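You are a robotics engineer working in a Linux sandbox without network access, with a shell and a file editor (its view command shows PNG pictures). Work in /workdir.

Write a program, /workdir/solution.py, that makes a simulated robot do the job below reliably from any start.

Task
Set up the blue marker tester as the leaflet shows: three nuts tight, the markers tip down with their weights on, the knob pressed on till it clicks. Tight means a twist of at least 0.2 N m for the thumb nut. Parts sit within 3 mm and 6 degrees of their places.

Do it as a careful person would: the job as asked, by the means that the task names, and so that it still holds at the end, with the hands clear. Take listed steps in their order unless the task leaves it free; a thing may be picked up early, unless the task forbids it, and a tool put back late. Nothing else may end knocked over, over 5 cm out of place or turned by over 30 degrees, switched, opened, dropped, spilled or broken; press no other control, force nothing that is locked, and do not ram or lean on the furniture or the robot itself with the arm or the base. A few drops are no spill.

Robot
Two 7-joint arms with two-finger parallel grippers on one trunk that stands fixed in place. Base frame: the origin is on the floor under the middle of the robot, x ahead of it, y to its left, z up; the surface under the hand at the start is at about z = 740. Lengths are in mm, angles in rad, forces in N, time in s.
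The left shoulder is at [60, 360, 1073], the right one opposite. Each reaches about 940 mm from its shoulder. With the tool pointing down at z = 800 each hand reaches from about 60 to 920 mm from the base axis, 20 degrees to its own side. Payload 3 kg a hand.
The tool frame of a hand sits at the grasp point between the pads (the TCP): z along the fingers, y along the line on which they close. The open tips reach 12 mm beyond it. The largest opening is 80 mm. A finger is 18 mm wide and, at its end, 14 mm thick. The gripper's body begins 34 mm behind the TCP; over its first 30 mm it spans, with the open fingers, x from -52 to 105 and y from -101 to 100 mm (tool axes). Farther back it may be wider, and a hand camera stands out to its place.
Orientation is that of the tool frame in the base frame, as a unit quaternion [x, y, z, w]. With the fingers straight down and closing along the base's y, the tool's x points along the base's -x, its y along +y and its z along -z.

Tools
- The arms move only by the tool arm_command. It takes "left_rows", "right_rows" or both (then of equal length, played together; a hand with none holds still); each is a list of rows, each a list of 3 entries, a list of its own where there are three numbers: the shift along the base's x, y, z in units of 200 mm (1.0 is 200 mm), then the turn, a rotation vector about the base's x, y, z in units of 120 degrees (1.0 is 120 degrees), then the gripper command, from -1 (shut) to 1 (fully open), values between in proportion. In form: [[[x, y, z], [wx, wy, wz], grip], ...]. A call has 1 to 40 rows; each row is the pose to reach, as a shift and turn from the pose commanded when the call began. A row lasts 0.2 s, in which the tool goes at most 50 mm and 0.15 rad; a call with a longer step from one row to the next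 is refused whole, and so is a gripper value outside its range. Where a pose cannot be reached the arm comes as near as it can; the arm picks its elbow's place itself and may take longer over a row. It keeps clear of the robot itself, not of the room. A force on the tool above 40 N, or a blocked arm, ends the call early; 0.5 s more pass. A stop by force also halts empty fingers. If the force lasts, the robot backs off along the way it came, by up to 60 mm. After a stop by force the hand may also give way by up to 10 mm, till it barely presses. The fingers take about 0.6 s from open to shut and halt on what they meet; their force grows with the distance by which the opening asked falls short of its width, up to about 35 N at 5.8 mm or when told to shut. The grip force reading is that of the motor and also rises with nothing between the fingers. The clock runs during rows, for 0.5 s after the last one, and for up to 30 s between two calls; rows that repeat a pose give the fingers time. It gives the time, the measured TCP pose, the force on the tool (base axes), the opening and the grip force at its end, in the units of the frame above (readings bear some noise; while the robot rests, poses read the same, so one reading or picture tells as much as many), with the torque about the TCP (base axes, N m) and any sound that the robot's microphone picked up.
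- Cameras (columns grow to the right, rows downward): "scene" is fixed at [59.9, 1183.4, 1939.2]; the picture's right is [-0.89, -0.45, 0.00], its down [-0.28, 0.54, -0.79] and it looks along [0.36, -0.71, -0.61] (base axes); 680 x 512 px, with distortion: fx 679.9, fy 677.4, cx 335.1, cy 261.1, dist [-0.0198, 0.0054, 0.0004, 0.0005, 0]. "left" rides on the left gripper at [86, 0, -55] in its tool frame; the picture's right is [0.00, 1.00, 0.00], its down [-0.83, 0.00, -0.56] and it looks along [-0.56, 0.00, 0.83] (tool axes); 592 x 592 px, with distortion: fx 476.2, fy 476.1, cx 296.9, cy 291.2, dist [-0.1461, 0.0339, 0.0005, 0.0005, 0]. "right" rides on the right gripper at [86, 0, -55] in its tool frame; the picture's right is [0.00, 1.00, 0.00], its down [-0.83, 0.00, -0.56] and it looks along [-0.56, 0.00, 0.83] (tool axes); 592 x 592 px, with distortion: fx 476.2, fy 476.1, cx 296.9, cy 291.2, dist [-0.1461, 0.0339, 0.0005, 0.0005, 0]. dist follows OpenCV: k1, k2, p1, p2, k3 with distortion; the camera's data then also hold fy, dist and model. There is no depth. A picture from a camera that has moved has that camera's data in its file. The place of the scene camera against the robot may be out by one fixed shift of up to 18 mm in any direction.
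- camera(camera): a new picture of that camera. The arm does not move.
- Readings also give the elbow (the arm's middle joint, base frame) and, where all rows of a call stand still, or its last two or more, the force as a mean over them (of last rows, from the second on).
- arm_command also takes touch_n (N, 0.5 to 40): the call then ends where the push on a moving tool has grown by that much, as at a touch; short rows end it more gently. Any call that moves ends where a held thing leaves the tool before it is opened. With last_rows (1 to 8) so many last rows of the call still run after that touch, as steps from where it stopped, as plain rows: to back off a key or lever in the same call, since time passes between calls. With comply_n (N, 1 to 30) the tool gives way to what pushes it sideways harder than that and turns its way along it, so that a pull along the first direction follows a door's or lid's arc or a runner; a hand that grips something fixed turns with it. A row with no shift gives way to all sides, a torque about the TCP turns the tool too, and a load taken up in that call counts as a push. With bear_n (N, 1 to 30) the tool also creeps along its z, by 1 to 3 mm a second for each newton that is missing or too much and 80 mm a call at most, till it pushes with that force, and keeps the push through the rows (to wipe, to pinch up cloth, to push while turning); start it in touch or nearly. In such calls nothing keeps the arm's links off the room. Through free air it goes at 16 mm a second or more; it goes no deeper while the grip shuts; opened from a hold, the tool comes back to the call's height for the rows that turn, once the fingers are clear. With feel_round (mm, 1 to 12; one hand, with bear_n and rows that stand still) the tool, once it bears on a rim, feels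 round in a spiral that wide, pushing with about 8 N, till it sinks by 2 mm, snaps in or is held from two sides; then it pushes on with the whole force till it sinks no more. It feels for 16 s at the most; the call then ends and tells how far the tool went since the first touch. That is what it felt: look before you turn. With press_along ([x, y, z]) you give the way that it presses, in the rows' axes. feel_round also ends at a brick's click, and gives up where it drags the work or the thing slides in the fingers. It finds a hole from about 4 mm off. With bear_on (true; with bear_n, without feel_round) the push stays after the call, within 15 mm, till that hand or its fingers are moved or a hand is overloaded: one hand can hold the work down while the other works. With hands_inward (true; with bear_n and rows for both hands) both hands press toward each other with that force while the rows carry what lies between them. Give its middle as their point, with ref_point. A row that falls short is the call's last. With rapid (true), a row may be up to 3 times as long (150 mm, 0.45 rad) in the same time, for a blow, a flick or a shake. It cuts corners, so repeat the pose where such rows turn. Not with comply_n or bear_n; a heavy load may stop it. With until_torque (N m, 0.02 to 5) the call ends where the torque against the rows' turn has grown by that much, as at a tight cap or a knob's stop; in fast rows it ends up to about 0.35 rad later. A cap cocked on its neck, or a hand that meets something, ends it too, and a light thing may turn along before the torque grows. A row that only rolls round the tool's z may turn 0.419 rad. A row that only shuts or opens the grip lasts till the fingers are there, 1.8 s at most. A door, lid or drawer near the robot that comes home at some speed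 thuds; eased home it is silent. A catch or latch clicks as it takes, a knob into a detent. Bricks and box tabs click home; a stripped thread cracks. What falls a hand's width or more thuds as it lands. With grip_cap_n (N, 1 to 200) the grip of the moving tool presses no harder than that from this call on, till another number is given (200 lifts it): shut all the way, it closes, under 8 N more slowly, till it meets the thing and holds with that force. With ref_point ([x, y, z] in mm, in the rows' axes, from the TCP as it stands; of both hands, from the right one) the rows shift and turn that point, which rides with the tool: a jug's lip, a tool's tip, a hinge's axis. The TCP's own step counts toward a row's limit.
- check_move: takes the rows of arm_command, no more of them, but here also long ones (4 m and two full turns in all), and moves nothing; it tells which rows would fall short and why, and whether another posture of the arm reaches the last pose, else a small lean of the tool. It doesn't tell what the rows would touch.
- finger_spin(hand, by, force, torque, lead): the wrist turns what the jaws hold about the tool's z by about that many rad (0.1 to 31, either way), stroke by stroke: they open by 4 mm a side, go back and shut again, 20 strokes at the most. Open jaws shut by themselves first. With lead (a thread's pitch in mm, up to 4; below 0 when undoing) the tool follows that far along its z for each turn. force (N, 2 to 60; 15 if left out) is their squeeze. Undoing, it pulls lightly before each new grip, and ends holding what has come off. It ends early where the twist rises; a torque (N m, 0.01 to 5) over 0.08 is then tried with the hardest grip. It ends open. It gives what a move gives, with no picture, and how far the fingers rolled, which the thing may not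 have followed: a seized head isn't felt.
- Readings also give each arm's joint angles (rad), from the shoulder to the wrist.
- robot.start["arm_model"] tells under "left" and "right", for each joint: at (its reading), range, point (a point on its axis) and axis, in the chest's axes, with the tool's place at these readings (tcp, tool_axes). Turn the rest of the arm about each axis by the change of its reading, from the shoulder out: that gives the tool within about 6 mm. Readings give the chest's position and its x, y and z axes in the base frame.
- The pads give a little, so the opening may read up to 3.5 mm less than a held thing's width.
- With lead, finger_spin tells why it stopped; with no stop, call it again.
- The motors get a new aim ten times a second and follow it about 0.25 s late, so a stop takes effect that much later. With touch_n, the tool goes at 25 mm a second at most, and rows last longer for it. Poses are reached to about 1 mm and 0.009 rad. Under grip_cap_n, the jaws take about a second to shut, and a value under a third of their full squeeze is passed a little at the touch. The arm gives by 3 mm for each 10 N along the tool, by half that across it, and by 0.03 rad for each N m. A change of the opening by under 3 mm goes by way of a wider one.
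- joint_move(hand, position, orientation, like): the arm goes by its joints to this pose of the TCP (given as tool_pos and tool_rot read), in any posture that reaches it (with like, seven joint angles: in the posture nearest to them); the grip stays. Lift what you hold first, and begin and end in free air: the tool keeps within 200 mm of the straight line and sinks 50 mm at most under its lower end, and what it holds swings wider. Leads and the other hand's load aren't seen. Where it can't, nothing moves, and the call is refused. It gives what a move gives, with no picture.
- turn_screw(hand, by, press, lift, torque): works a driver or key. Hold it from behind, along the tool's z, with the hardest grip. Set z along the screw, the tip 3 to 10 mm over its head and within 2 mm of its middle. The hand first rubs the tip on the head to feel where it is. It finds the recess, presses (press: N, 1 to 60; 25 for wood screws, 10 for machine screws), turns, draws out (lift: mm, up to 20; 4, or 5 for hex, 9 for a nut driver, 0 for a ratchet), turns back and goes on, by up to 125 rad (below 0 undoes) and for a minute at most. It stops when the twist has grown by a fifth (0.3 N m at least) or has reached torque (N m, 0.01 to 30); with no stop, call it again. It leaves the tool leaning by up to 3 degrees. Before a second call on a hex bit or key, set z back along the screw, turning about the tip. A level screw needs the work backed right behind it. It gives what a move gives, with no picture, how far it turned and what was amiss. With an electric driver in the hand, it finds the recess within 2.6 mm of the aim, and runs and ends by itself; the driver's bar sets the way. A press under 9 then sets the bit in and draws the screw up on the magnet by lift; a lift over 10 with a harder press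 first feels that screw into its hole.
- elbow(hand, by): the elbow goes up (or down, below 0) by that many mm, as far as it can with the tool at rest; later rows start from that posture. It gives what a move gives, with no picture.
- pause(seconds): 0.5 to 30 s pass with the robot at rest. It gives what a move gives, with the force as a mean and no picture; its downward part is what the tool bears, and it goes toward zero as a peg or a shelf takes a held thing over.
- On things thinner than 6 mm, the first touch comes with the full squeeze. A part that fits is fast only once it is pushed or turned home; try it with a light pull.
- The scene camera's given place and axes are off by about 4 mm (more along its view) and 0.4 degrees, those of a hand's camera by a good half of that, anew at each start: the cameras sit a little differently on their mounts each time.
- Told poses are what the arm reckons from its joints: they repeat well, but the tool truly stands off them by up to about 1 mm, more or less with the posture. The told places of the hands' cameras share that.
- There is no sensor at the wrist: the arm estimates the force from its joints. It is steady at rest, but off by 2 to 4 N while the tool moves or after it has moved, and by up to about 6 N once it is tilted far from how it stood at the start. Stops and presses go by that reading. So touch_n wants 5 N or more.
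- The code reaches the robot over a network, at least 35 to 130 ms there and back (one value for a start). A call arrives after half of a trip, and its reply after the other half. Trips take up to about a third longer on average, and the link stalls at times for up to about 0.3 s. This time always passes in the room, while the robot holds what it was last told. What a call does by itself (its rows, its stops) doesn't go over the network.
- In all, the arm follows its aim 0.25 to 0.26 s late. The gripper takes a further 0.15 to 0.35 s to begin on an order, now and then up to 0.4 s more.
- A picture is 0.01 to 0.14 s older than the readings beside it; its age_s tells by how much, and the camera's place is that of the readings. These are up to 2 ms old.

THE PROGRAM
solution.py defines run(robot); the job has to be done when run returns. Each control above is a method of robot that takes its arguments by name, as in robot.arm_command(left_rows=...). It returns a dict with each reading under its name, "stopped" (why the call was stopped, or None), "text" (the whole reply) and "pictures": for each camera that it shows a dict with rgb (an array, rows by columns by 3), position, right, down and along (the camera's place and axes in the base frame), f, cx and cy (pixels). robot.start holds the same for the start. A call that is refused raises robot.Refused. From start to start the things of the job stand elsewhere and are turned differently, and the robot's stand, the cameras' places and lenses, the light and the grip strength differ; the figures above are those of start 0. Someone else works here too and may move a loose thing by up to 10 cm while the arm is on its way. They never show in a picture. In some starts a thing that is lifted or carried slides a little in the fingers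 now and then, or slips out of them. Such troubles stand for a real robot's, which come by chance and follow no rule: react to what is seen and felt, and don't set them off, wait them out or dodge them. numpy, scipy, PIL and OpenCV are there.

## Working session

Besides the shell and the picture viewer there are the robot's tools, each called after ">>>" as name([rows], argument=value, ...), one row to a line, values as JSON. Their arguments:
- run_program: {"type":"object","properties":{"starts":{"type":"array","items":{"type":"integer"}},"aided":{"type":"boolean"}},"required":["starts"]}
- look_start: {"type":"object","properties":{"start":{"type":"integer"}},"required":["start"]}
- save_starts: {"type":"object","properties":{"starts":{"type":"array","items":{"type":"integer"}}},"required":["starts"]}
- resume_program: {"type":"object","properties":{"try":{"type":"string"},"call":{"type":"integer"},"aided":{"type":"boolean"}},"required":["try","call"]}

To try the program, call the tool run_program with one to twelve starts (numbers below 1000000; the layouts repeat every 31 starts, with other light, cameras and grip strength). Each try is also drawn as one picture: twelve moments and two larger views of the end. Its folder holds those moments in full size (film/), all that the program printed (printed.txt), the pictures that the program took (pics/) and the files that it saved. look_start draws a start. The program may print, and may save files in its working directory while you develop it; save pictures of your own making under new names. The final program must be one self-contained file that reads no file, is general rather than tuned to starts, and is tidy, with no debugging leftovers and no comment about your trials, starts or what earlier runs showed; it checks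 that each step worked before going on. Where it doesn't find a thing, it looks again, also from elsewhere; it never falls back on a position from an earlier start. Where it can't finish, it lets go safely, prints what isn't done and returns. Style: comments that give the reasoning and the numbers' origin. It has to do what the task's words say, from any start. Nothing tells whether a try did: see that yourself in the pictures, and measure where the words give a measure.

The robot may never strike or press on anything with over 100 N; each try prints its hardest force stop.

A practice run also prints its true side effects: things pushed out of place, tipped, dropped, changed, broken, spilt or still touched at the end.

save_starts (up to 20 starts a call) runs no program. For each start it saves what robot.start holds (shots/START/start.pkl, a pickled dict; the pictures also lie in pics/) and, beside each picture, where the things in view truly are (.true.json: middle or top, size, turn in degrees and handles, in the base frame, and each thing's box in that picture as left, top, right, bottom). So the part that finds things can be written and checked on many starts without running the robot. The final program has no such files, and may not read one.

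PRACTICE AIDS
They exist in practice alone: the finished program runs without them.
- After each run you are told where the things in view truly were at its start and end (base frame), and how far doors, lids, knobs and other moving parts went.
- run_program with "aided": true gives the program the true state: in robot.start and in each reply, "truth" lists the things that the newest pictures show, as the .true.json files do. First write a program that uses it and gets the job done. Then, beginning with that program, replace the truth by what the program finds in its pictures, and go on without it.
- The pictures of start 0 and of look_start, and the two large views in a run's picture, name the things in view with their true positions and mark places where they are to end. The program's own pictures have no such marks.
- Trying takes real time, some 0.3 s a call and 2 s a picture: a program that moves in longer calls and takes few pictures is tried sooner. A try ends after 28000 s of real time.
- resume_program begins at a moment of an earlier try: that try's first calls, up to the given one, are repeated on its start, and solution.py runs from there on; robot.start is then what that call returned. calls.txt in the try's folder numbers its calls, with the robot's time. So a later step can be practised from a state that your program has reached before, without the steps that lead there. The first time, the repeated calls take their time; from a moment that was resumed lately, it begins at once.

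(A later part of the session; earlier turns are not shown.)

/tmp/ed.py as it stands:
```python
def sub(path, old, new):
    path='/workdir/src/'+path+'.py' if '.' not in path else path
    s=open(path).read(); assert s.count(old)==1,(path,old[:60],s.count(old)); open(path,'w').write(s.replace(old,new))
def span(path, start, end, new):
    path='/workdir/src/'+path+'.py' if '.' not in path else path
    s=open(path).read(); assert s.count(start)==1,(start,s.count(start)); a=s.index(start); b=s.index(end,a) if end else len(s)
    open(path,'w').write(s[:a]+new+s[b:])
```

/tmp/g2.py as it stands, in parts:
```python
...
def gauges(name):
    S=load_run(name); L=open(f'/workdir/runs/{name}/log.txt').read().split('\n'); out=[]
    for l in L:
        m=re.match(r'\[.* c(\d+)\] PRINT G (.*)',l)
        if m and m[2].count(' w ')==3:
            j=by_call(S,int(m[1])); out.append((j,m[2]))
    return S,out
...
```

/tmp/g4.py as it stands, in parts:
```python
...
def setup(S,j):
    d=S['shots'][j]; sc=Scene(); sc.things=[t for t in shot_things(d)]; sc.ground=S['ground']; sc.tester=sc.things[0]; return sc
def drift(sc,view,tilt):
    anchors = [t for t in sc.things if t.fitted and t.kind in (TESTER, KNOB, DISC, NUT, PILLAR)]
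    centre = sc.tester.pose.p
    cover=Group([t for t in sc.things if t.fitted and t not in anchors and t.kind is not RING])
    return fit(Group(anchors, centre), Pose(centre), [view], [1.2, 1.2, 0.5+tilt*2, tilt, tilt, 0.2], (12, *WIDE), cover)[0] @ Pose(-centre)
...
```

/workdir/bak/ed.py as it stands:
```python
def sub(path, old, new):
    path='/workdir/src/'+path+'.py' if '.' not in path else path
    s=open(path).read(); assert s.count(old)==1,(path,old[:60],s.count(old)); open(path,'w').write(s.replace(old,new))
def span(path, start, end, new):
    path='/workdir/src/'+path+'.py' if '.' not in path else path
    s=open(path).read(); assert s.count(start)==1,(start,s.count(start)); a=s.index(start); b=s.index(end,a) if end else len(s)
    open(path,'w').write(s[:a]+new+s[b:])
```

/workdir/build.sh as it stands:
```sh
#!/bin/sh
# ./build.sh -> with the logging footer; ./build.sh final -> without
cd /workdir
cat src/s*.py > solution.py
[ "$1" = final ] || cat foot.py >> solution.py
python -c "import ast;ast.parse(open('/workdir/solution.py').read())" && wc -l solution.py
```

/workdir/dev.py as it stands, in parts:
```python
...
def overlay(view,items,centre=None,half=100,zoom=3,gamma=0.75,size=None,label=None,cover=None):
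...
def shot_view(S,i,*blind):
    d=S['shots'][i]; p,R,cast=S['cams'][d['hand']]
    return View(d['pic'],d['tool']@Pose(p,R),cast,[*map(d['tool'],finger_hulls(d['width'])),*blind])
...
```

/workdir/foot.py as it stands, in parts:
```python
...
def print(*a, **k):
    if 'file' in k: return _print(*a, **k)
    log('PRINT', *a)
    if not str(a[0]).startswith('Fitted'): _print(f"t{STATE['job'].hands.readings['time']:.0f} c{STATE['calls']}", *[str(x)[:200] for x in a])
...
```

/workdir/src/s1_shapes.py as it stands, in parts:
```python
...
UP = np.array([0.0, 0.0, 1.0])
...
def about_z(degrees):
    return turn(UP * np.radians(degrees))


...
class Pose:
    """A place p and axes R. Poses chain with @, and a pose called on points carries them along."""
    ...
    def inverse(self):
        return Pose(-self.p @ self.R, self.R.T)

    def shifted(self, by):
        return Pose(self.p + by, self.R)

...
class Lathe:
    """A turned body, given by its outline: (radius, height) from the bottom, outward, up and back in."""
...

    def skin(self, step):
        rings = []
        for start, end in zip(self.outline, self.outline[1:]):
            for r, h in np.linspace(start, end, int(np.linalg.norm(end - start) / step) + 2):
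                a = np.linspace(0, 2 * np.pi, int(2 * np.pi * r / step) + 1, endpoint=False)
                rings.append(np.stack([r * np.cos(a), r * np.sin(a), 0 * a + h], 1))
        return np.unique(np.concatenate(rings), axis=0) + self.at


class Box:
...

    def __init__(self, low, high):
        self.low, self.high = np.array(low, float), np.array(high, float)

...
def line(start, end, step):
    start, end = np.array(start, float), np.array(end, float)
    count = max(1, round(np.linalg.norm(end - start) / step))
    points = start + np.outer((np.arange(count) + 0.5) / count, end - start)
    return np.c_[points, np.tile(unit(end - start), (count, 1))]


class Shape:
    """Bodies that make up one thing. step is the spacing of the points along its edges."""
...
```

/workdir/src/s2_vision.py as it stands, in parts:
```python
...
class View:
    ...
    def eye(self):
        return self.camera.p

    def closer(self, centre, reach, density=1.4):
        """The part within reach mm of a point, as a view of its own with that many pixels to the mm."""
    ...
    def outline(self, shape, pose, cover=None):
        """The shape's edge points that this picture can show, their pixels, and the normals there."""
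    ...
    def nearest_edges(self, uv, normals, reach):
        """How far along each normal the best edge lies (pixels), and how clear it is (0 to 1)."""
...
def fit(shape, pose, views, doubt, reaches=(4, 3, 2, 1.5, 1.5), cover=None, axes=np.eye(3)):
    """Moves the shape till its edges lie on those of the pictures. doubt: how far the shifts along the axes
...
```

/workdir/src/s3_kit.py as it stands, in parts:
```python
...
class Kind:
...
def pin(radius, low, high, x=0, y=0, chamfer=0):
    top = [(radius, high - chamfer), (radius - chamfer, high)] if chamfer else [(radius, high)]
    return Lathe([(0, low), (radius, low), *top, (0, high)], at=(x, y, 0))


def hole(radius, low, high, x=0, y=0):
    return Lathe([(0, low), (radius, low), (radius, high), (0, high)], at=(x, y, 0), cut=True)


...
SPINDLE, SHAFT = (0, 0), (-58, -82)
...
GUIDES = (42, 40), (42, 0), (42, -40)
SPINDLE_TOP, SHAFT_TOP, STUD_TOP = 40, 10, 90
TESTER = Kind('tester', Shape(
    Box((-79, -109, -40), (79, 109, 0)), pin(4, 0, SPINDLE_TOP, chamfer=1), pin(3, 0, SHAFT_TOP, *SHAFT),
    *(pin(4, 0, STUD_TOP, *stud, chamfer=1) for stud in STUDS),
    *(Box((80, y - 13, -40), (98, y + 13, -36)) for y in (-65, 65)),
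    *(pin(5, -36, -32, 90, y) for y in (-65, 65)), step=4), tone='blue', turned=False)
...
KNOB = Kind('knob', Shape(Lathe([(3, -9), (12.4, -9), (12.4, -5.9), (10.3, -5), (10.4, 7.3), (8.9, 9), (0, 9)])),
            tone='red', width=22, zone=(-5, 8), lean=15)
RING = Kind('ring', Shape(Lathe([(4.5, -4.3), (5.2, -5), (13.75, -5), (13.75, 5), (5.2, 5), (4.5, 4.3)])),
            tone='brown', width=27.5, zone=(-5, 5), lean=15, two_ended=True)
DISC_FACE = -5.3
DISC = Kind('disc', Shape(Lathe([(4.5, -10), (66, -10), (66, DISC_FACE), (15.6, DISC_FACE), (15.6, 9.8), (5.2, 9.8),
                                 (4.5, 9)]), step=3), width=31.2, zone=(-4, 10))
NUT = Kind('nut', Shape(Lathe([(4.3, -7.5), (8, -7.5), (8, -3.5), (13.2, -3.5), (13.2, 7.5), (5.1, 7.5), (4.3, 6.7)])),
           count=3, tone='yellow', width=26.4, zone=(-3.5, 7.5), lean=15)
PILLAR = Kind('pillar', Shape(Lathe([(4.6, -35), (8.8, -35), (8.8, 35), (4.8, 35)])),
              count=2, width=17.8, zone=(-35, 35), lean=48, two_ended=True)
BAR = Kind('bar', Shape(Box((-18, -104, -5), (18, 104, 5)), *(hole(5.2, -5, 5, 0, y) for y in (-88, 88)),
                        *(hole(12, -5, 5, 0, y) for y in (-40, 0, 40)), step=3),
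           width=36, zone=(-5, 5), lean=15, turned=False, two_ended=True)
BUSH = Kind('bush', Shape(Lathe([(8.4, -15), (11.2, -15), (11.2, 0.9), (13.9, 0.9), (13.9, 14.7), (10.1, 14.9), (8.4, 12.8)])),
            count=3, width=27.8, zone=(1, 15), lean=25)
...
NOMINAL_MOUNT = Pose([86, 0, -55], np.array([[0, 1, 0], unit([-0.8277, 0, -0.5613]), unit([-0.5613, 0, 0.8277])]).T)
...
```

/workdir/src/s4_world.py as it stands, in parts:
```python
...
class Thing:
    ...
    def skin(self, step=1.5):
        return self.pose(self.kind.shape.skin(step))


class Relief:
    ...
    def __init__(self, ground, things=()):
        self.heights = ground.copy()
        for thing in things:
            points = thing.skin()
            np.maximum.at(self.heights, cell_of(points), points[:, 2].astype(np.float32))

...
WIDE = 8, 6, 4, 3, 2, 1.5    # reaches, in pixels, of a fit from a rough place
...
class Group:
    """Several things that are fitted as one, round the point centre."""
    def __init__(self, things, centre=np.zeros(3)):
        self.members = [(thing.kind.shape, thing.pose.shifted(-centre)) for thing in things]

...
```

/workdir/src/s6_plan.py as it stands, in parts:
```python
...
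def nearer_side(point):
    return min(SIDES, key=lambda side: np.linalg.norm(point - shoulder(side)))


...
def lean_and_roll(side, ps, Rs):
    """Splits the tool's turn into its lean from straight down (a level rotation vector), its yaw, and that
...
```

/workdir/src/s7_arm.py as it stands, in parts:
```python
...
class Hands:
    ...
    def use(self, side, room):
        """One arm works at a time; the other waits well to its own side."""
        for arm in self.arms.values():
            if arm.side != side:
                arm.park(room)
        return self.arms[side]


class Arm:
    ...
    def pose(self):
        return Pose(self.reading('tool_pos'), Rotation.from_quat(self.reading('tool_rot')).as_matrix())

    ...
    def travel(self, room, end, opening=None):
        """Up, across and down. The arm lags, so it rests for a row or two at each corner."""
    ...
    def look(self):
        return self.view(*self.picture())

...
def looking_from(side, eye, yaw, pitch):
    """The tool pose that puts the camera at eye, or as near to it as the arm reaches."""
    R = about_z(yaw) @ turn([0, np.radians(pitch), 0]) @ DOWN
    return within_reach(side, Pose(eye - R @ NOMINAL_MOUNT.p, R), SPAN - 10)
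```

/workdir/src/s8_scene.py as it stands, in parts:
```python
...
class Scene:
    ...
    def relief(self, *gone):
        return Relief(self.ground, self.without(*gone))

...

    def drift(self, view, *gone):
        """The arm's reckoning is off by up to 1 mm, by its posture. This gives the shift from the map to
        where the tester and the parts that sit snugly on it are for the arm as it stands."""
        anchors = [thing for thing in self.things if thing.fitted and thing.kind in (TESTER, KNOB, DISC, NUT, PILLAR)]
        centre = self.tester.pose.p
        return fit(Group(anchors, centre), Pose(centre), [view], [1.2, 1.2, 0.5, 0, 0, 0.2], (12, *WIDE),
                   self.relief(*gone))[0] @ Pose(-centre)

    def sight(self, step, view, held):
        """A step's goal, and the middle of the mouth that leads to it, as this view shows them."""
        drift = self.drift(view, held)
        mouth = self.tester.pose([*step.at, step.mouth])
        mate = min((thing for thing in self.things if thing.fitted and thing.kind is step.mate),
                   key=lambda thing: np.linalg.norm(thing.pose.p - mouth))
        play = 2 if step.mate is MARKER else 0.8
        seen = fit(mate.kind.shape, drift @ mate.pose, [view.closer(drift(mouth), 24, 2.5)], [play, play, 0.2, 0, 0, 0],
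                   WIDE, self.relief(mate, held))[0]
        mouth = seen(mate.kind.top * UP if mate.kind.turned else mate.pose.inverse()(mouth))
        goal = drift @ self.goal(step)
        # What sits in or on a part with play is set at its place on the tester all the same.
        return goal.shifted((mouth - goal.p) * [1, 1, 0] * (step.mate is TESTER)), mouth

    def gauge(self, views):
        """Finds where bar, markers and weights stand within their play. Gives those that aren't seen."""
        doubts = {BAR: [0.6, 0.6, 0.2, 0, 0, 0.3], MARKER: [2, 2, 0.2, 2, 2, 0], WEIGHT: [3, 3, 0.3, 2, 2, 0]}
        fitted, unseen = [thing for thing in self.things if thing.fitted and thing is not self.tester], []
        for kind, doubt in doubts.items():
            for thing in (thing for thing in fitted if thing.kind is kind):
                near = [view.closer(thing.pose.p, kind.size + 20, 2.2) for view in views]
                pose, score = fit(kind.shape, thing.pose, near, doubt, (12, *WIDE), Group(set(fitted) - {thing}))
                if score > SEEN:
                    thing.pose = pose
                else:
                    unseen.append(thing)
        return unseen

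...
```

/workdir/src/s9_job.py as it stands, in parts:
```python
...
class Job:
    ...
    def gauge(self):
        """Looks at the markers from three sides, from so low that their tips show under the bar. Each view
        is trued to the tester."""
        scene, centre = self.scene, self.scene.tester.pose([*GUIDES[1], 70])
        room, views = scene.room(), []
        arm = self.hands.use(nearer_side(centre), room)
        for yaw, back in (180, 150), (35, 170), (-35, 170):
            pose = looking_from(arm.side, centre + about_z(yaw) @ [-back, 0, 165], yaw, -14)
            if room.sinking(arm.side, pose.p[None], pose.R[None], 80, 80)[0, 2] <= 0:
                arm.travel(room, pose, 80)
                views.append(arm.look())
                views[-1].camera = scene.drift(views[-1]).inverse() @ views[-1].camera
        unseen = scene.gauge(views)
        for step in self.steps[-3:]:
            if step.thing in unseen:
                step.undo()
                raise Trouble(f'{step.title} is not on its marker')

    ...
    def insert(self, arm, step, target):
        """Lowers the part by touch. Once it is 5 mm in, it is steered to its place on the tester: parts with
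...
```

View /workdir/v/w1.png

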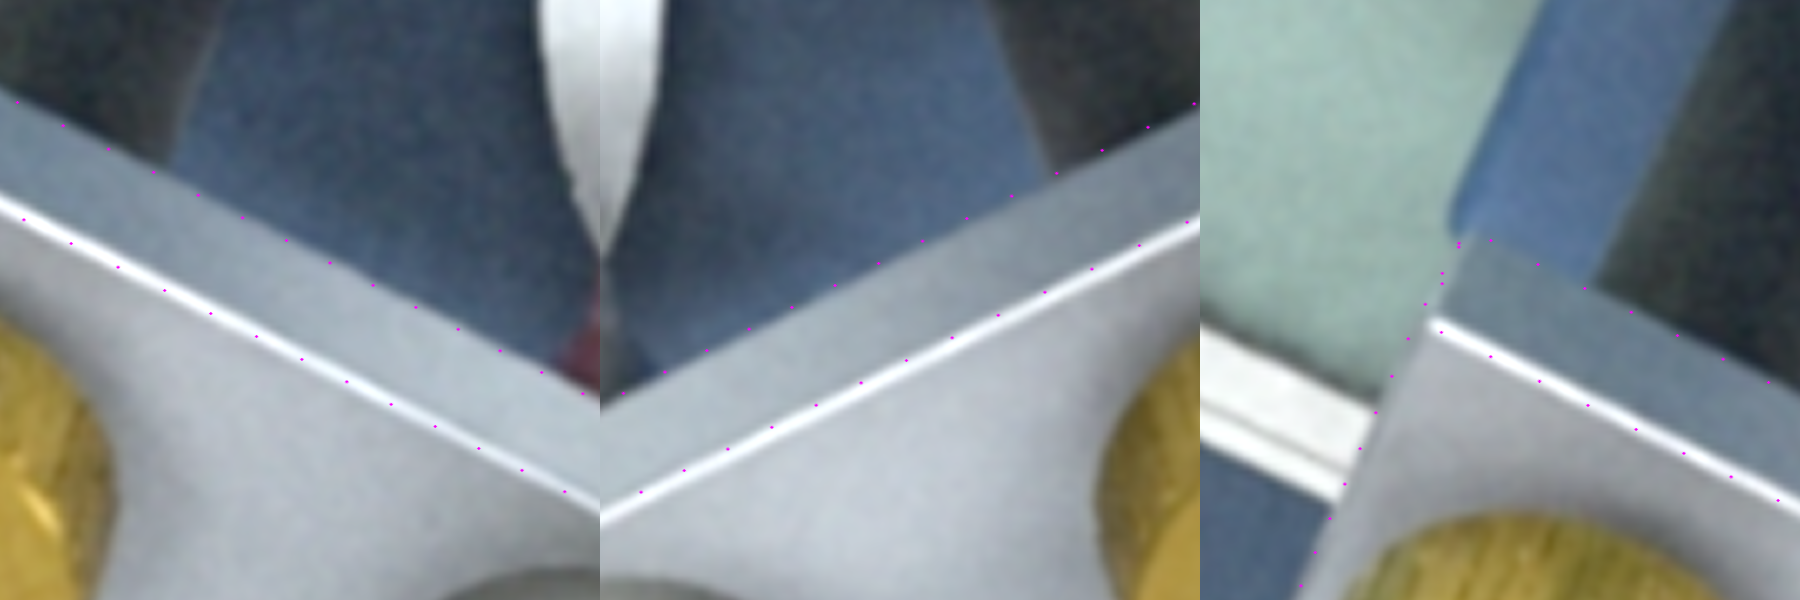

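```bash
cd /workdir; export OMP_NUM_THREADS=1; cat > /tmp/g6.py <<'E'
import sys,re,os; sys.path.insert(0,'/tmp')
from g4 import *
def barshape(c,w=18,l=104,hr=12,hc=0,bottom=True):
    holes=[Lathe([(0,-5),(hr,-5),(hr,5-hc),(hr+hc,5),(0,5)] if hc else [(0,-5),(hr,-5),(hr,5),(0,5)],at=(0,y,0),cut=True) for y in (-40,0,40)]
    boxes=[Box((-w,-l,-5+c*bottom),(w,l,5-c)),Box((c-w,c-l,-5+1.5*(not bottom)),(w-c,l-c,5))] if c else [Box((-w,-l,-5),(w,l,5))]
    return Shape(*boxes,*(hole(5.2,-5,5,0,y) for y in (-88,88)),*holes,step=3)
data=[]
for name in ('036_start3','037_start13','037_start19','037_start4','037_start5','037_start7','037_start12','037_start18'):
    S,G=gauges(name); j=G[0][0]; sc=setup(S,j); views=[shot_view(S,k) for k in (j-2,j-1,j)]
    for v in views: v.camera=drift(sc,v,0.3).inverse()@v.camera
    fitted=[t for t in sc.things if t.fitted][1:]; bar=next(t for t in fitted if t.kind is BAR); P=sc.tester.pose@Pose([42,0,75])
    data.append((P,[v.closer(P.p,BAR.size+20,2.2) for v in views],Group(set(fitted)-{bar})))
for c,w,l,b in [(0,18,104,1),(.4,18,104,1),(.6,18,104,1),(.8,18,104,1),(1,18,104,1),(.6,18,104,0),(.8,18,104,0),(.6,18.2,104,1),(.8,18.2,104,1),(.6,17.8,104,1),(.6,18,103.6,1)]:
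    sh=barshape(c,w,l,bottom=b); A=[fit(sh,P,v,[.6,.6,.2,0,0,.3],(4,*WIDE),cov) for P,v,cov in data]; B=[fit(sh,P,v[1:],[.6,.6,.2,0,0,.3],(4,*WIDE),cov) for P,v,cov in data]
    print(c,w,l,b,'score %.3f'%np.mean([a[1] for a in A]),'all',np.mean([a[0].p-d[0].p for a,d in zip(A[:6],data)],0),'near',np.mean([a[0].p-d[0].p for a,d in zip(B[:6],data)],0),'12,18',*[a[0].p-d[0].p for a,d in zip(B[6:],data[6:])],flush=True)
E
python /tmp/g6.py
```

```text
0 18 104 1 score 0.479 all [-0.08 -0.19  0.16] near [ 0.37 -0.14  0.02] 12,18 [ 0.3  -0.32  0.01] [ 0.29 -0.13  0.03]
0.4 18 104 1 score 0.580 all [-0.04 -0.12  0.06] near [ 0.06 -0.08 -0.01] 12,18 [-0.02 -0.25 -0.02] [-0.1  -0.25 -0.02]
0.6 18 104 1 score 0.580 all [-0.   -0.11  0.  ] near [-0.01 -0.11  0.01] 12,18 [-0.11 -0.18 -0.03] [-0.19 -0.2  -0.02]
0.8 18 104 1 score 0.547 all [ 0.04 -0.08 -0.01] near [-0.04 -0.09  0.02] 12,18 [-0.17 -0.22 -0.01] [-0.24 -0.13 -0.02]
1 18 104 1 score 0.479 all [ 0.01 -0.09 -0.05] near [-0.18 -0.08  0.01] 12,18 [-0.27 -0.27 -0.  ] [-0.23 -0.04 -0.01]
0.6 18 104 0 score 0.553 all [ 0.17 -0.13  0.16] near [ 0.34 -0.1   0.01] 12,18 [ 0.25 -0.18 -0.01] [ 0.24 -0.21  0.01]
0.8 18 104 0 score 0.599 all [ 0.19 -0.12  0.13] near [ 0.31 -0.1   0.02] 12,18 [ 0.21 -0.24 -0.02] [ 0.19 -0.14  0.  ]
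0.6 18.2 104 1 score 0.545 all [-0.01 -0.12  0.1 ] near [ 0.13 -0.1   0.  ] 12,18 [ 0.07 -0.17 -0.01] [-0.03 -0.2  -0.01]
0.8 18.2 104 1 score 0.546 all [-0.04 -0.09  0.04] near [ 0.02 -0.09  0.01] 12,18 [-0.09 -0.17 -0.03] [-0.11 -0.13 -0.02]
0.6 17.8 104 1 score 0.565 all [ 0.05 -0.1  -0.06] near [-0.1  -0.11  0.01] 12,18 [-0.19 -0.18 -0.02] [-0.31 -0.18 -0.02]
0.6 18 103.6 1 score 0.574 all [-0.   -0.05  0.  ] near [-0.01  0.01  0.01] 12,18 [-0.11 -0.14 -0.03] [-0.19 -0.19 -0.02]
```

```bash
cd /workdir; export OMP_NUM_THREADS=1; cat > /tmp/g7.py <<'E'
import sys,re,os; sys.path.insert(0,'/tmp')
from g4 import *
S,G=gauges('037_start13'); j=G[0][0]; sc=setup(S,j); T=sc.tester.pose
ims=[]; fitted=[t for t in sc.things if t.fitted]
for k,at in ((j-1,[-79,60,0]),(j-1,[-30,109,0]),(j-2,[79,-60,-10]),(j-2,[79,100,0]),(j,[-50,-109,0]),(j-1,[-60,0,14]),(j-2,[60,0,14]),(j-1,[42,-88,88])):
    v=shot_view(S,k); v.camera=drift(sc,v,0.3).inverse()@v.camera
    ims.append(overlay(v,[(t.kind.shape,t.pose) for t in fitted if t.kind in (TESTER,DISC,NUT,PILLAR)],T(at),half=50,size=450,cover=Group(fitted[1:])))
Image.fromarray(np.vstack([np.hstack(ims[:4]),np.hstack(ims[4:])])).save('/workdir/v/w1.png')
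E
python /tmp/g7.py
```

```text
(no output)
```

View /workdir/v/w1.png

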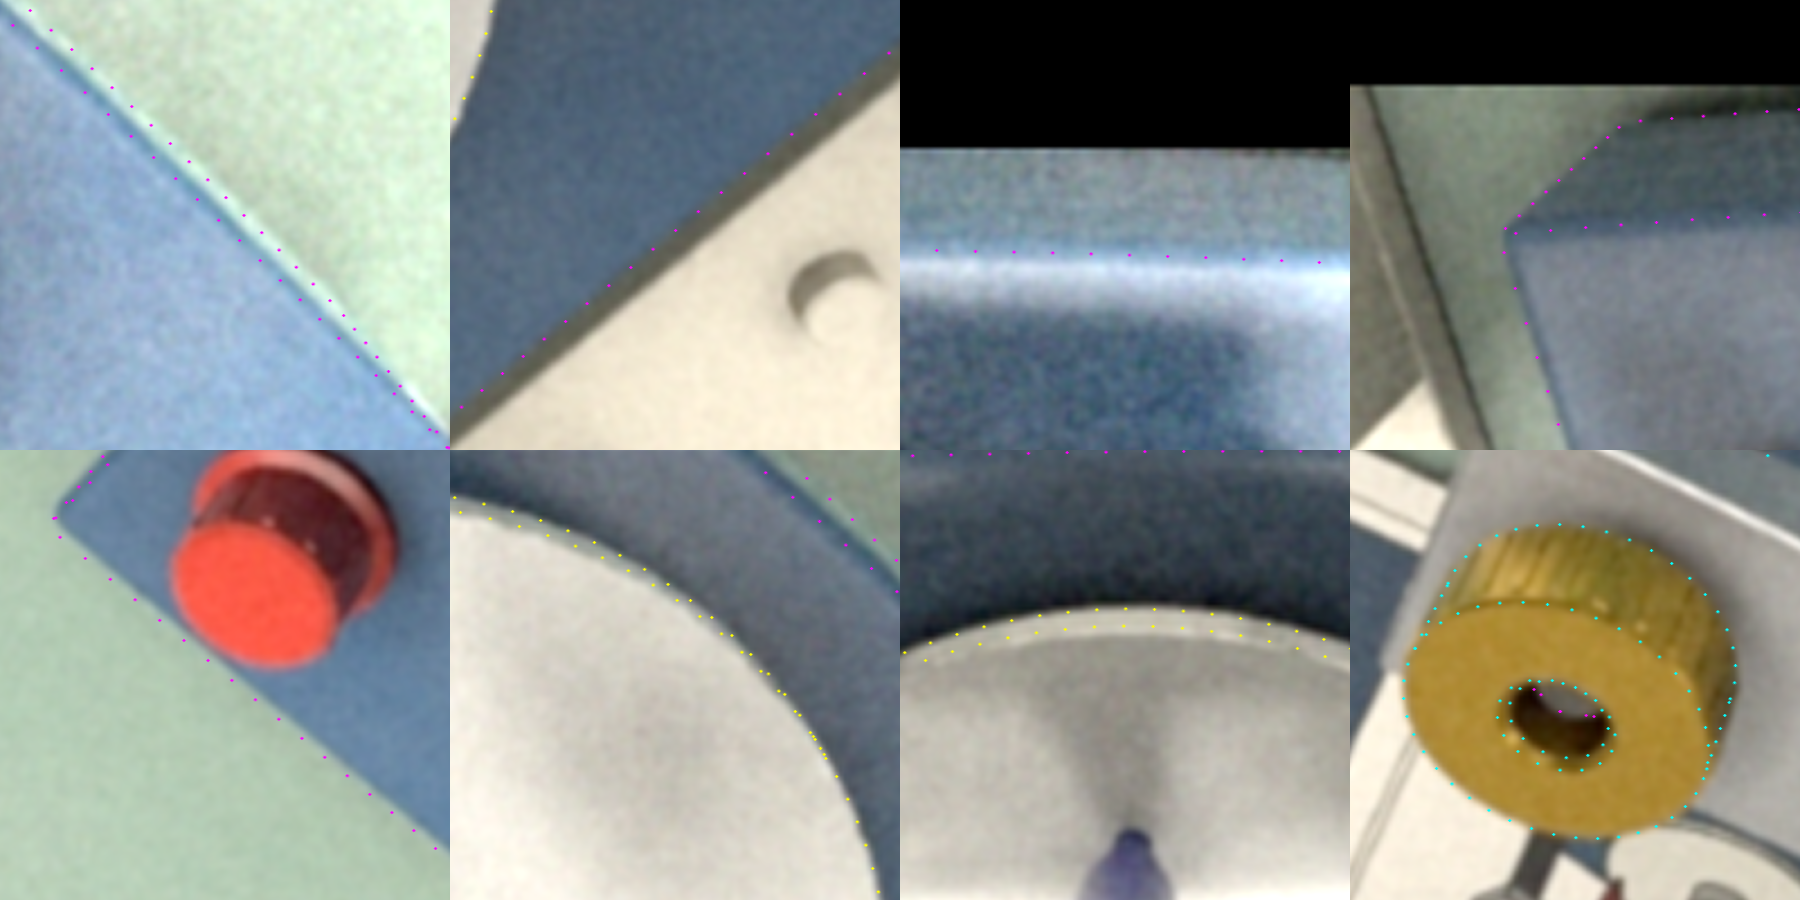

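```bash
cd /workdir; export OMP_NUM_THREADS=1; python - <<'E'
import sys; sys.path.insert(0,'/tmp')
from ed import *
span('s1_shapes','''    def __init__(self, low, high):
''','''    def skin(self, step):
        sides''','''    def __init__(self, low, high, chamfer=0):
        self.low, self.high, self.chamfer = np.array(low, float), np.array(high, float), chamfer
        self.borders = set()
        for face, inset in enumerate(chamfer * (1 - np.eye(3))):
            corners = itertools.product(*zip(self.low + inset, self.high - inset))
            self.borders |= {(a, b) for a, b in itertools.combinations(corners, 2)
                             if a[face] == b[face] and np.count_nonzero(np.subtract(a, b)) == 1}

    def holds(self, points):
        depths = np.minimum(points - self.low, self.high - points)
        return (depths.min(-1) > 0.2) & (depths.sum(-1) - depths.max(-1) > self.chamfer + 0.3)

    def edges(self, eye, step):
        return np.concatenate([line(*ends, step) for ends in self.borders])

''')
sub('s3_kit',"Box((-18, -104, -5), (18, 104, 5)),","Box((-18, -104, -5), (18, 104, 5), 0.5),")
E
sed -n 1,112p src/s4_world.py; cat > /tmp/g8.py <<'E'
import sys,re,os; sys.path.insert(0,'/tmp')
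from g4 import *
data=[]
for name in ('036_start3','037_start13','037_start19','037_start4','037_start5','037_start7','037_start23'):
    S,G=gauges(name); j=G[0][0]; sc=setup(S,j)
    for k in (j-2,j-1,j):
        v=shot_view(S,k); v.camera=drift(sc,v,0.3).inverse()@v.camera; data.append((sc,v,Group([t for t in sc.things if t.fitted][1:])))
def score(shape,z=0):
    out=[]
    for sc,v,cov in data:
        P=sc.tester.pose.shifted(z*UP); cover=cov if not z else Group([t for t in sc.things if t.fitted and t.kind not in (TESTER,DISC,RING)])
        pose=fit(shape,P,[v],[.5,.5,.3,.1,.1,.1],(2,1.5),cover)[0]
        _,uv,n=v.outline(shape,pose,cover); gap,clear=v.nearest_edges(uv,n,1.5); out.append(np.mean(clear*np.exp(-(gap/0.7)**2)))
    return np.mean(out)
def descend(make,p,steps,z=0):
    p=np.array(p,float); best=score(make(*p),z); print('start',p,best,flush=True)
    for st in steps:
        for _ in range(2):
            for d in [*np.eye(len(p))]+([np.r_[.5,.5,1],np.r_[1,1,1],np.r_[1,1,0]] if len(p)==3 else []):
                for s in (st,-st):
                    while (v:=score(make(*(p+s*d)),z))>best: best,p=v,p+s*d
        print(st,p,round(best,3),flush=True)
if sys.argv[1]=='t':
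    print('old',score(Shape(Box((-79,-109,-40),(79,109,0)),step=4)))
    descend(lambda a,b,c:Shape(Box((-a,-b,-40),(a,b,0),c),step=4),(80,110,2),(0.3,0.1))
else:
    print('old',score(DISC.shape,20))
    descend(lambda r,f,c,cb,h,ch:Shape(Lathe([(4.5,-10),(r-cb,-10),(r,-10+cb),(r,f-c),(r-c,f),(h,f),(h,10-ch),(h-ch,10),(5.2,10),(4.5,9)]),step=3),(66,-4.6,.5,.5,15.6,.5),(0.3,0.1),20)
E
python /tmp/g8.py t > /tmp/o1.txt & python /tmp/g8.py d > /tmp/o2.txt; wait; cat /tmp/o1.txt /tmp/o2.txt
```

```text
# ---------------------------------------------------------------- the map

# The table is mapped in cells of 2 mm, as far as the arms reach.
CELL, CORNER = 2.0, np.array([200.0, -800.0])
CELLS = np.stack(np.meshgrid(np.arange(CORNER[0], 1200, CELL), np.arange(CORNER[1], 800, CELL), indexing='ij'), -1)


def cell_of(points):
    at = (np.asarray(points)[..., :2] - CORNER) / CELL + 0.5
    return (np.clip(at[..., 0], 0, CELLS.shape[0] - 1).astype(int),
            np.clip(at[..., 1], 0, CELLS.shape[1] - 1).astype(int))


def raised(xy, z):
    return np.concatenate([xy, np.broadcast_to(z, xy.shape[:-1])[..., None]], -1)


@dataclass(eq=False)
class Thing:
    kind: Kind
    pose: Pose
    colour: str = ''
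    lodged: bool = False  # on or in another part, not on the table
    fitted: bool = False  # at its place for good
    moves: int = 0        # how often it was set down elsewhere
    barred: tuple = ()    # grasps that failed on it

    def skin(self, step=1.5):
        return self.pose(self.kind.shape.skin(step))


class Relief:
    """The height of whatever stands on each cell."""
    SIGHT = np.r_[5:60:4, 60:260:8]

    def __init__(self, ground, things=()):
        self.heights = ground.copy()
        for thing in things:
            points = thing.skin()
            np.maximum.at(self.heights, cell_of(points), points[:, 2].astype(np.float32))

    def at(self, points):
        return self.heights[cell_of(points)]

    def clearance(self, z):
        """Per cell, the mm to the nearest thing that reaches above this height."""
        return cv2.distanceTransform((self.heights < z).astype(np.uint8), cv2.DIST_L2, 5) * CELL

    def hides(self, points, eye):
        rays = points[..., None, :] + unit(eye - points)[..., None, :] * self.SIGHT[:, None]
        return np.any(self.at(rays) > rays[..., 2] + 4, axis=-1)


BARE_TABLE = np.full(CELLS.shape[:2], TABLE, np.float32)


def tone_map(views, tone, z):
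    """Per cell: how many views show the point at height z, and in how many it has the tone."""
    seen, toned = np.zeros((2,) + BARE_TABLE.shape, np.float32)
    for view in views:
        uv = view.project(raised(CELLS, z))
        shown = view.pixel(view.usable, uv)
        seen += shown
        toned += shown & view.pixel(view.tone(tone), uv)
    return seen, toned


def footprint_matches(kind, inside, outside, yaws, lying=False, count=6):
    """The places and yaws at which the kind's footprint covers most of inside and its fringe most of outside."""
    reach = int(kind.size / CELL) + 8
    found = []
    for yaw in yaws:
        R = about_z(yaw) @ turn([0, np.pi / 2 * lying, 0])
        corners = (kind.shape.skin(4) @ R.T)[:, 1::-1] / CELL + reach
        body = cv2.fillConvexPoly(np.zeros((2 * reach + 1,) * 2, np.float32),
                                  cv2.convexHull(corners.round().astype(np.int32)), 1)
        fringe = grown(body, 5) - body
        match = cv2.filter2D(inside, -1, body / body.sum()) + cv2.filter2D(outside, -1, fringe / fringe.sum())
        best = np.unravel_index(np.argmax(match), match.shape)
        found.append((match[best], Pose([*CELLS[best], 0], R)))
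    return [pose for _, pose in sorted(found, key=lambda entry: -entry[0])[:count]]


FLAT = [4, 4, 0, 0, 0, 3]    # doubts of a thing that lies flat at a known height
WIDE = 8, 6, 4, 3, 2, 1.5    # reaches, in pixels, of a fit from a rough place
SEEN = 0.21                  # the score from which a thing counts as seen: chance gives up to 0.17


def find_flat(kind, views, inside, outside, yaws, cover=None):
    """The best fit of a large thing that stands flat on the table, and its score."""
    rough = footprint_matches(kind, inside, outside, yaws)
    return max((fit(kind.shape, pose.at_height(TABLE - kind.bottom), views, FLAT, WIDE, cover) for pose in rough),
               key=lambda found: found[1])


class Group:
    """Several things that are fitted as one, round the point centre."""

    def __init__(self, things, centre=np.zeros(3)):
        self.members = [(thing.kind.shape, thing.pose.shifted(-centre)) for thing in things]

    def edges(self, pose, eye):
        return map(np.concatenate, zip(*(shape.edges(pose @ place, eye) for shape, place in self.members)))

    def hides(self, points, eye):
        """Slower than a relief, but it leaves the view free under an overhang."""
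        rays = points[:, None] + unit(eye - points)[:, None] * np.arange(1, 150, 2.5)[:, None]
        return np.any([shape.holds(place.inverse()(rays)).any(1) for shape, place in self.members], axis=0)


old 0.4014448555152717
start [ 80. 110.   2.] 0.433850582352535
0.3 [ 79.7 109.7   1.4] 0.465
0.1 [ 79.7 109.7   1.4] 0.465
old 0.5411967866563929
start [66.  -4.6  0.5  0.5 15.6  0.5] 0.4226288238384196
0.3 [66.3 -4.6  0.2  0.2 15.9  0.2] 0.65
0.1 [66.1 -4.4  0.   0.1 15.8  0. ] 0.691
```

```bash
cd /workdir; export OMP_NUM_THREADS=1; python - <<'E'
import sys; sys.path.insert(0,'/tmp')
from ed import *
sub('s3_kit',"Box((-79, -109, -40), (79, 109, 0)), pin(4, 0, SPINDLE_TOP, chamfer=1), pin(3, 0, SHAFT_TOP, *SHAFT),","Box((-79.7, -109.7, -40), (79.7, 109.7, 0), 1.4), pin(4, 0, SPINDLE_TOP, chamfer=1), pin(3, 0, SHAFT_TOP, *SHAFT),")
span('s3_kit','DISC_FACE = -5.3','NUT = Kind',"""DISC_FACE = -4.4
DISC = Kind('disc', Shape(Lathe([(4.5, -10), (66.1, -10), (66.1, DISC_FACE), (15.8, DISC_FACE), (15.8, 10), (5.2, 10),
                                 (4.5, 9)]), step=3), width=31.4, zone=(-4, 10))
""")
E
python /tmp/g4.py a x > /tmp/o1.txt & python /tmp/g4.py t tn > /tmp/o2.txt; wait; cat /tmp/o1.txt /tmp/o2.txt
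```

```text
_start3 5 x700 |a| w -0.19 -0.32 -0.11 n -0.02 +0.01 -0.03 c -0.27 -0.49 |x| w -0.21 -0.29 -0.11 n -0.03 +0.04 -0.02 c -0.29 -0.49
start12 7 x750 |a| w -0.30 -0.16 -0.44 n -0.17 -0.05 -0.13 c +0.17 -0.10 |x| w -0.29 -0.07 -0.48 n -0.18 +0.04 -0.16 c +0.15 -0.08
start13 1 x700 |a| w +0.15 -0.25 +0.23 n +0.14 +0.11 +0.11 c -0.24 -0.34 |x| w +0.15 -0.22 +0.27 n +0.08 +0.13 +0.15 c -0.29 -0.32
start18 7 x750 |a| w -0.53 -0.48 -0.78 n -0.50 -0.10 -0.16 c +0.10 +0.04 |x| w -0.57 -0.47 -0.82 n -0.56 -0.13 -0.19 c +0.06 +0.06
start19 2 x750 |a| w -0.24 -0.44 -0.08 n -0.08 -0.05 +0.01 c +0.04 -0.27 |x| w -0.26 -0.42 -0.08 n -0.12 -0.04 +0.02 c -0.00 -0.29
start23 2 x750 |a| w -0.37 -0.35 +0.17 n -0.10 +0.02 +0.15 c -0.04 -0.40 |x| w -0.39 -0.32 +0.20 n -0.10 +0.07 +0.15 c -0.05 -0.40
start29 2 x750 |a| w +0.00 -0.06 +0.05 n -0.13 +0.05 +0.07 c +0.06 -0.31 |x| w -0.01 -0.04 +0.04 n -0.15 +0.07 +0.08 c +0.06 -0.29
_start4 1 x700 |a| w +0.20 -0.15 -0.40 n -0.08 -0.03 -0.11 c +0.29 +0.27 |x| w +0.24 -0.10 -0.44 n -0.08 -0.00 -0.14 c +0.28 +0.29
_start5 1 x699 |a| w -0.42 -0.24 +0.07 n +0.09 -0.03 +0.01 c -0.17 -0.41 |x| w -0.40 -0.23 +0.08 n +0.09 +0.00 +0.05 c -0.17 -0.37
_start7 4 x701 |a| w -0.06 -0.56 +0.18 n +0.03 +0.06 +0.07 c +0.13 -0.33 |x| w -0.16 -0.58 +0.24 n -0.08 +0.04 +0.16 c +0.03 -0.34
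_start3 5 x700 |t| w -0.15 -0.25 -0.06 n -0.01 +0.05 -0.01 c -0.27 -0.50 |tn| w -0.10 -0.28 -0.12 n -0.00 +0.04 -0.02 c -0.41 -0.50
start12 7 x750 |t| w -0.10 -0.00 -0.25 n -0.04 +0.08 -0.09 c +0.24 -0.19 |tn| w +0.03 +0.16 -0.28 n -0.03 +0.12 -0.10 c +0.24 -0.22
start13 1 x700 |t| w +0.23 -0.15 +0.16 n +0.10 +0.15 +0.08 c -0.27 -0.36 |tn| w +0.22 -0.13 +0.14 n +0.16 +0.30 +0.05 c -0.28 -0.16
start18 7 x750 |t| w -0.38 -0.45 -0.47 n -0.32 -0.04 -0.07 c +0.25 -0.08 |tn| w -0.29 -0.29 -0.51 n -0.26 -0.05 -0.09 c +0.11 -0.26
start19 2 x750 |t| w -0.24 -0.40 -0.11 n -0.12 -0.04 +0.02 c +0.04 -0.30 |tn| w -0.32 -0.48 -0.13 n -0.05 -0.07 -0.03 c +0.07 -0.28
start23 2 x750 |t| w -0.35 -0.31 +0.12 n -0.11 +0.06 +0.11 c -0.05 -0.40 |tn| w -0.33 -0.34 +0.07 n -0.01 +0.07 +0.03 c +0.02 -0.37
start29 2 x750 |t| w +0.12 +0.03 +0.08 n -0.09 +0.14 +0.05 c +0.09 -0.27 |tn| w +0.09 +0.05 +0.05 n -0.07 +0.19 +0.03 c +0.12 -0.26
_start4 1 x700 |t| w +0.19 -0.09 -0.31 n -0.02 +0.02 -0.07 c +0.31 +0.29 |tn| w +0.05 -0.25 -0.19 n -0.05 +0.04 -0.04 c +0.35 +0.35
_start5 1 x699 |t| w -0.40 -0.20 +0.08 n +0.04 +0.02 +0.05 c -0.20 -0.41 |tn| w -0.40 -0.21 +0.06 n +0.14 +0.00 -0.03 c -0.17 -0.29
_start7 4 x701 |t| w -0.05 -0.56 +0.11 n -0.01 +0.05 +0.05 c +0.08 -0.33 |tn| w -0.11 -0.52 +0.12 n -0.01 +0.08 +0.05 c -0.13 -0.27
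```

```bash
cd /workdir; export OMP_NUM_THREADS=1; cat > /tmp/t1.py <<'E'
import sys; sys.path.insert(0,'/workdir')
from dev import *
for x,y in itertools.product((700,750),(10,-40,-90,-240)):
    c=np.array([x+42,y,850.]); side=nearer_side(c); out=[]
    for yaw in (35,-35,48,-48,60,-60):
        eye=c+about_z(yaw)@[-170,0,165]; P=looking_from(side,eye,yaw,-14)
        out.append((yaw,round(np.linalg.norm((P@NOMINAL_MOUNT).p-eye)),round(np.degrees(lean_and_roll(side,P.p,P.R)[2]))))
    print(x,y,side,out)
E
python /tmp/t1.py
```

```text
700 10 left [(35, 0, 112), (-35, 0, 36), (48, 0, 126), (-48, 0, 22), (60, 0, 138), (-60, 0, 9)]
700 -40 right [(35, 0, -34), (-35, 0, -110), (48, 0, -20), (-48, 0, -124), (60, 0, -7), (-60, 0, -136)]
700 -90 right [(35, 0, -30), (-35, 0, -107), (48, 0, -16), (-48, 0, -120), (60, 0, -3), (-60, 0, -132)]
700 -240 right [(35, 0, -17), (-35, 0, -95), (48, 0, -3), (-48, 0, -108), (60, 0, 10), (-60, 0, -121)]
750 10 left [(35, 0, 110), (-35, 0, 35), (48, 2, 124), (-48, 0, 20), (60, 28, 136), (-60, 0, 7)]
750 -40 right [(35, 0, -32), (-35, 0, -108), (48, 0, -18), (-48, 0, -122), (60, 0, -5), (-60, 12, -134)]
750 -90 right [(35, 0, -29), (-35, 0, -105), (48, 0, -15), (-48, 0, -118), (60, 0, -2), (-60, 0, -131)]
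750 -240 right [(35, 0, -17), (-35, 0, -94), (48, 0, -2), (-48, 0, -107), (60, 0, 10), (-60, 0, -120)]
```

```bash
cd /workdir; export OMP_NUM_THREADS=1; python - <<'E'
import sys; sys.path.insert(0,'/tmp')
from ed import *
span('s9_job','''        """Looks at the markers from three sides''','''        unseen = scene.gauge(views)''','''        """Looks at the markers from three sides, from so low that their tips show under the bar."""
        scene, centre = self.scene, self.scene.tester.pose([*GUIDES[1], 70])
        room, views = scene.room(), []
        arm = self.hands.use(nearer_side(centre), room)
        for yaw in -48, 0, 48:
            arm.travel(room, looking_from(arm.side, centre + about_z(yaw) @ [-170, 0, 165], yaw, -14), 80)
            views.append(arm.look())
''')
span('s8_scene','''    def drift(self, view''','''    def sight(self''','''    def drift(self, view, cover, tilt=0):
        """The arm's reckoning is off by up to 1 mm, by its posture. This gives the shift from the map to
        where the tester and the parts that sit snugly on it are for the arm as it stands."""
        anchors = [thing for thing in self.things if thing.fitted and thing.kind in (TESTER, KNOB, DISC, NUT, PILLAR)]
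        centre = self.tester.pose.p
        return fit(Group(anchors, centre), Pose(centre), [view], [1.2, 1.2, 0.5 + 2 * tilt, tilt, tilt, 0.2], (12, *WIDE),
                   cover)[0] @ Pose(-centre)

''')
sub('s8_scene','drift = self.drift(view, held)','drift = self.drift(view, self.relief(held))')
sub('s8_scene','''        for kind, doubt in doubts.items():
''','''        # At the height of the weights a camera's tilt of 0.3 degrees counts, so each view is trued to the tester.
        cover = Group(thing for thing in fitted if thing.kind in (BUSH, *doubts))
        for view in views:
            view.camera = self.drift(view, cover, tilt=0.3).inverse() @ view.camera
        for kind, doubt in doubts.items():
''')
E
sed -i 's/wrap(Scene, .drift., lambda r, s, \*a:/wrap(Scene, "drift", lambda r, s, *a, **k:/' foot.py; ./build.sh; python - <<'E'
# is the order of the markers on the leaflet the same in all layouts?
import glob
print(sorted(glob.glob('/workdir/shots/*'))[:40])
E
ls shots/0 shots/0/pics
```

```text
2377 solution.py
['/workdir/shots/0', '/workdir/shots/1', '/workdir/shots/10', '/workdir/shots/11', '/workdir/shots/12', '/workdir/shots/13', '/workdir/shots/14', '/workdir/shots/15', '/workdir/shots/16', '/workdir/shots/17', '/workdir/shots/18', '/workdir/shots/19', '/workdir/shots/2', '/workdir/shots/20', '/workdir/shots/21', '/workdir/shots/22', '/workdir/shots/23', '/workdir/shots/24', '/workdir/shots/25', '/workdir/shots/26', '/workdir/shots/27', '/workdir/shots/28', '/workdir/shots/29', '/workdir/shots/3', '/workdir/shots/30', '/workdir/shots/4', '/workdir/shots/5', '/workdir/shots/6', '/workdir/shots/7', '/workdir/shots/8', '/workdir/shots/9']
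shots/0:
pics
start.pkl

shots/0/pics:
000_left.json
000_left.png
000_left.true.json
000_right.json
000_right.png
000_right.true.json
000_scene.json
000_scene.png
000_scene.true.json
```

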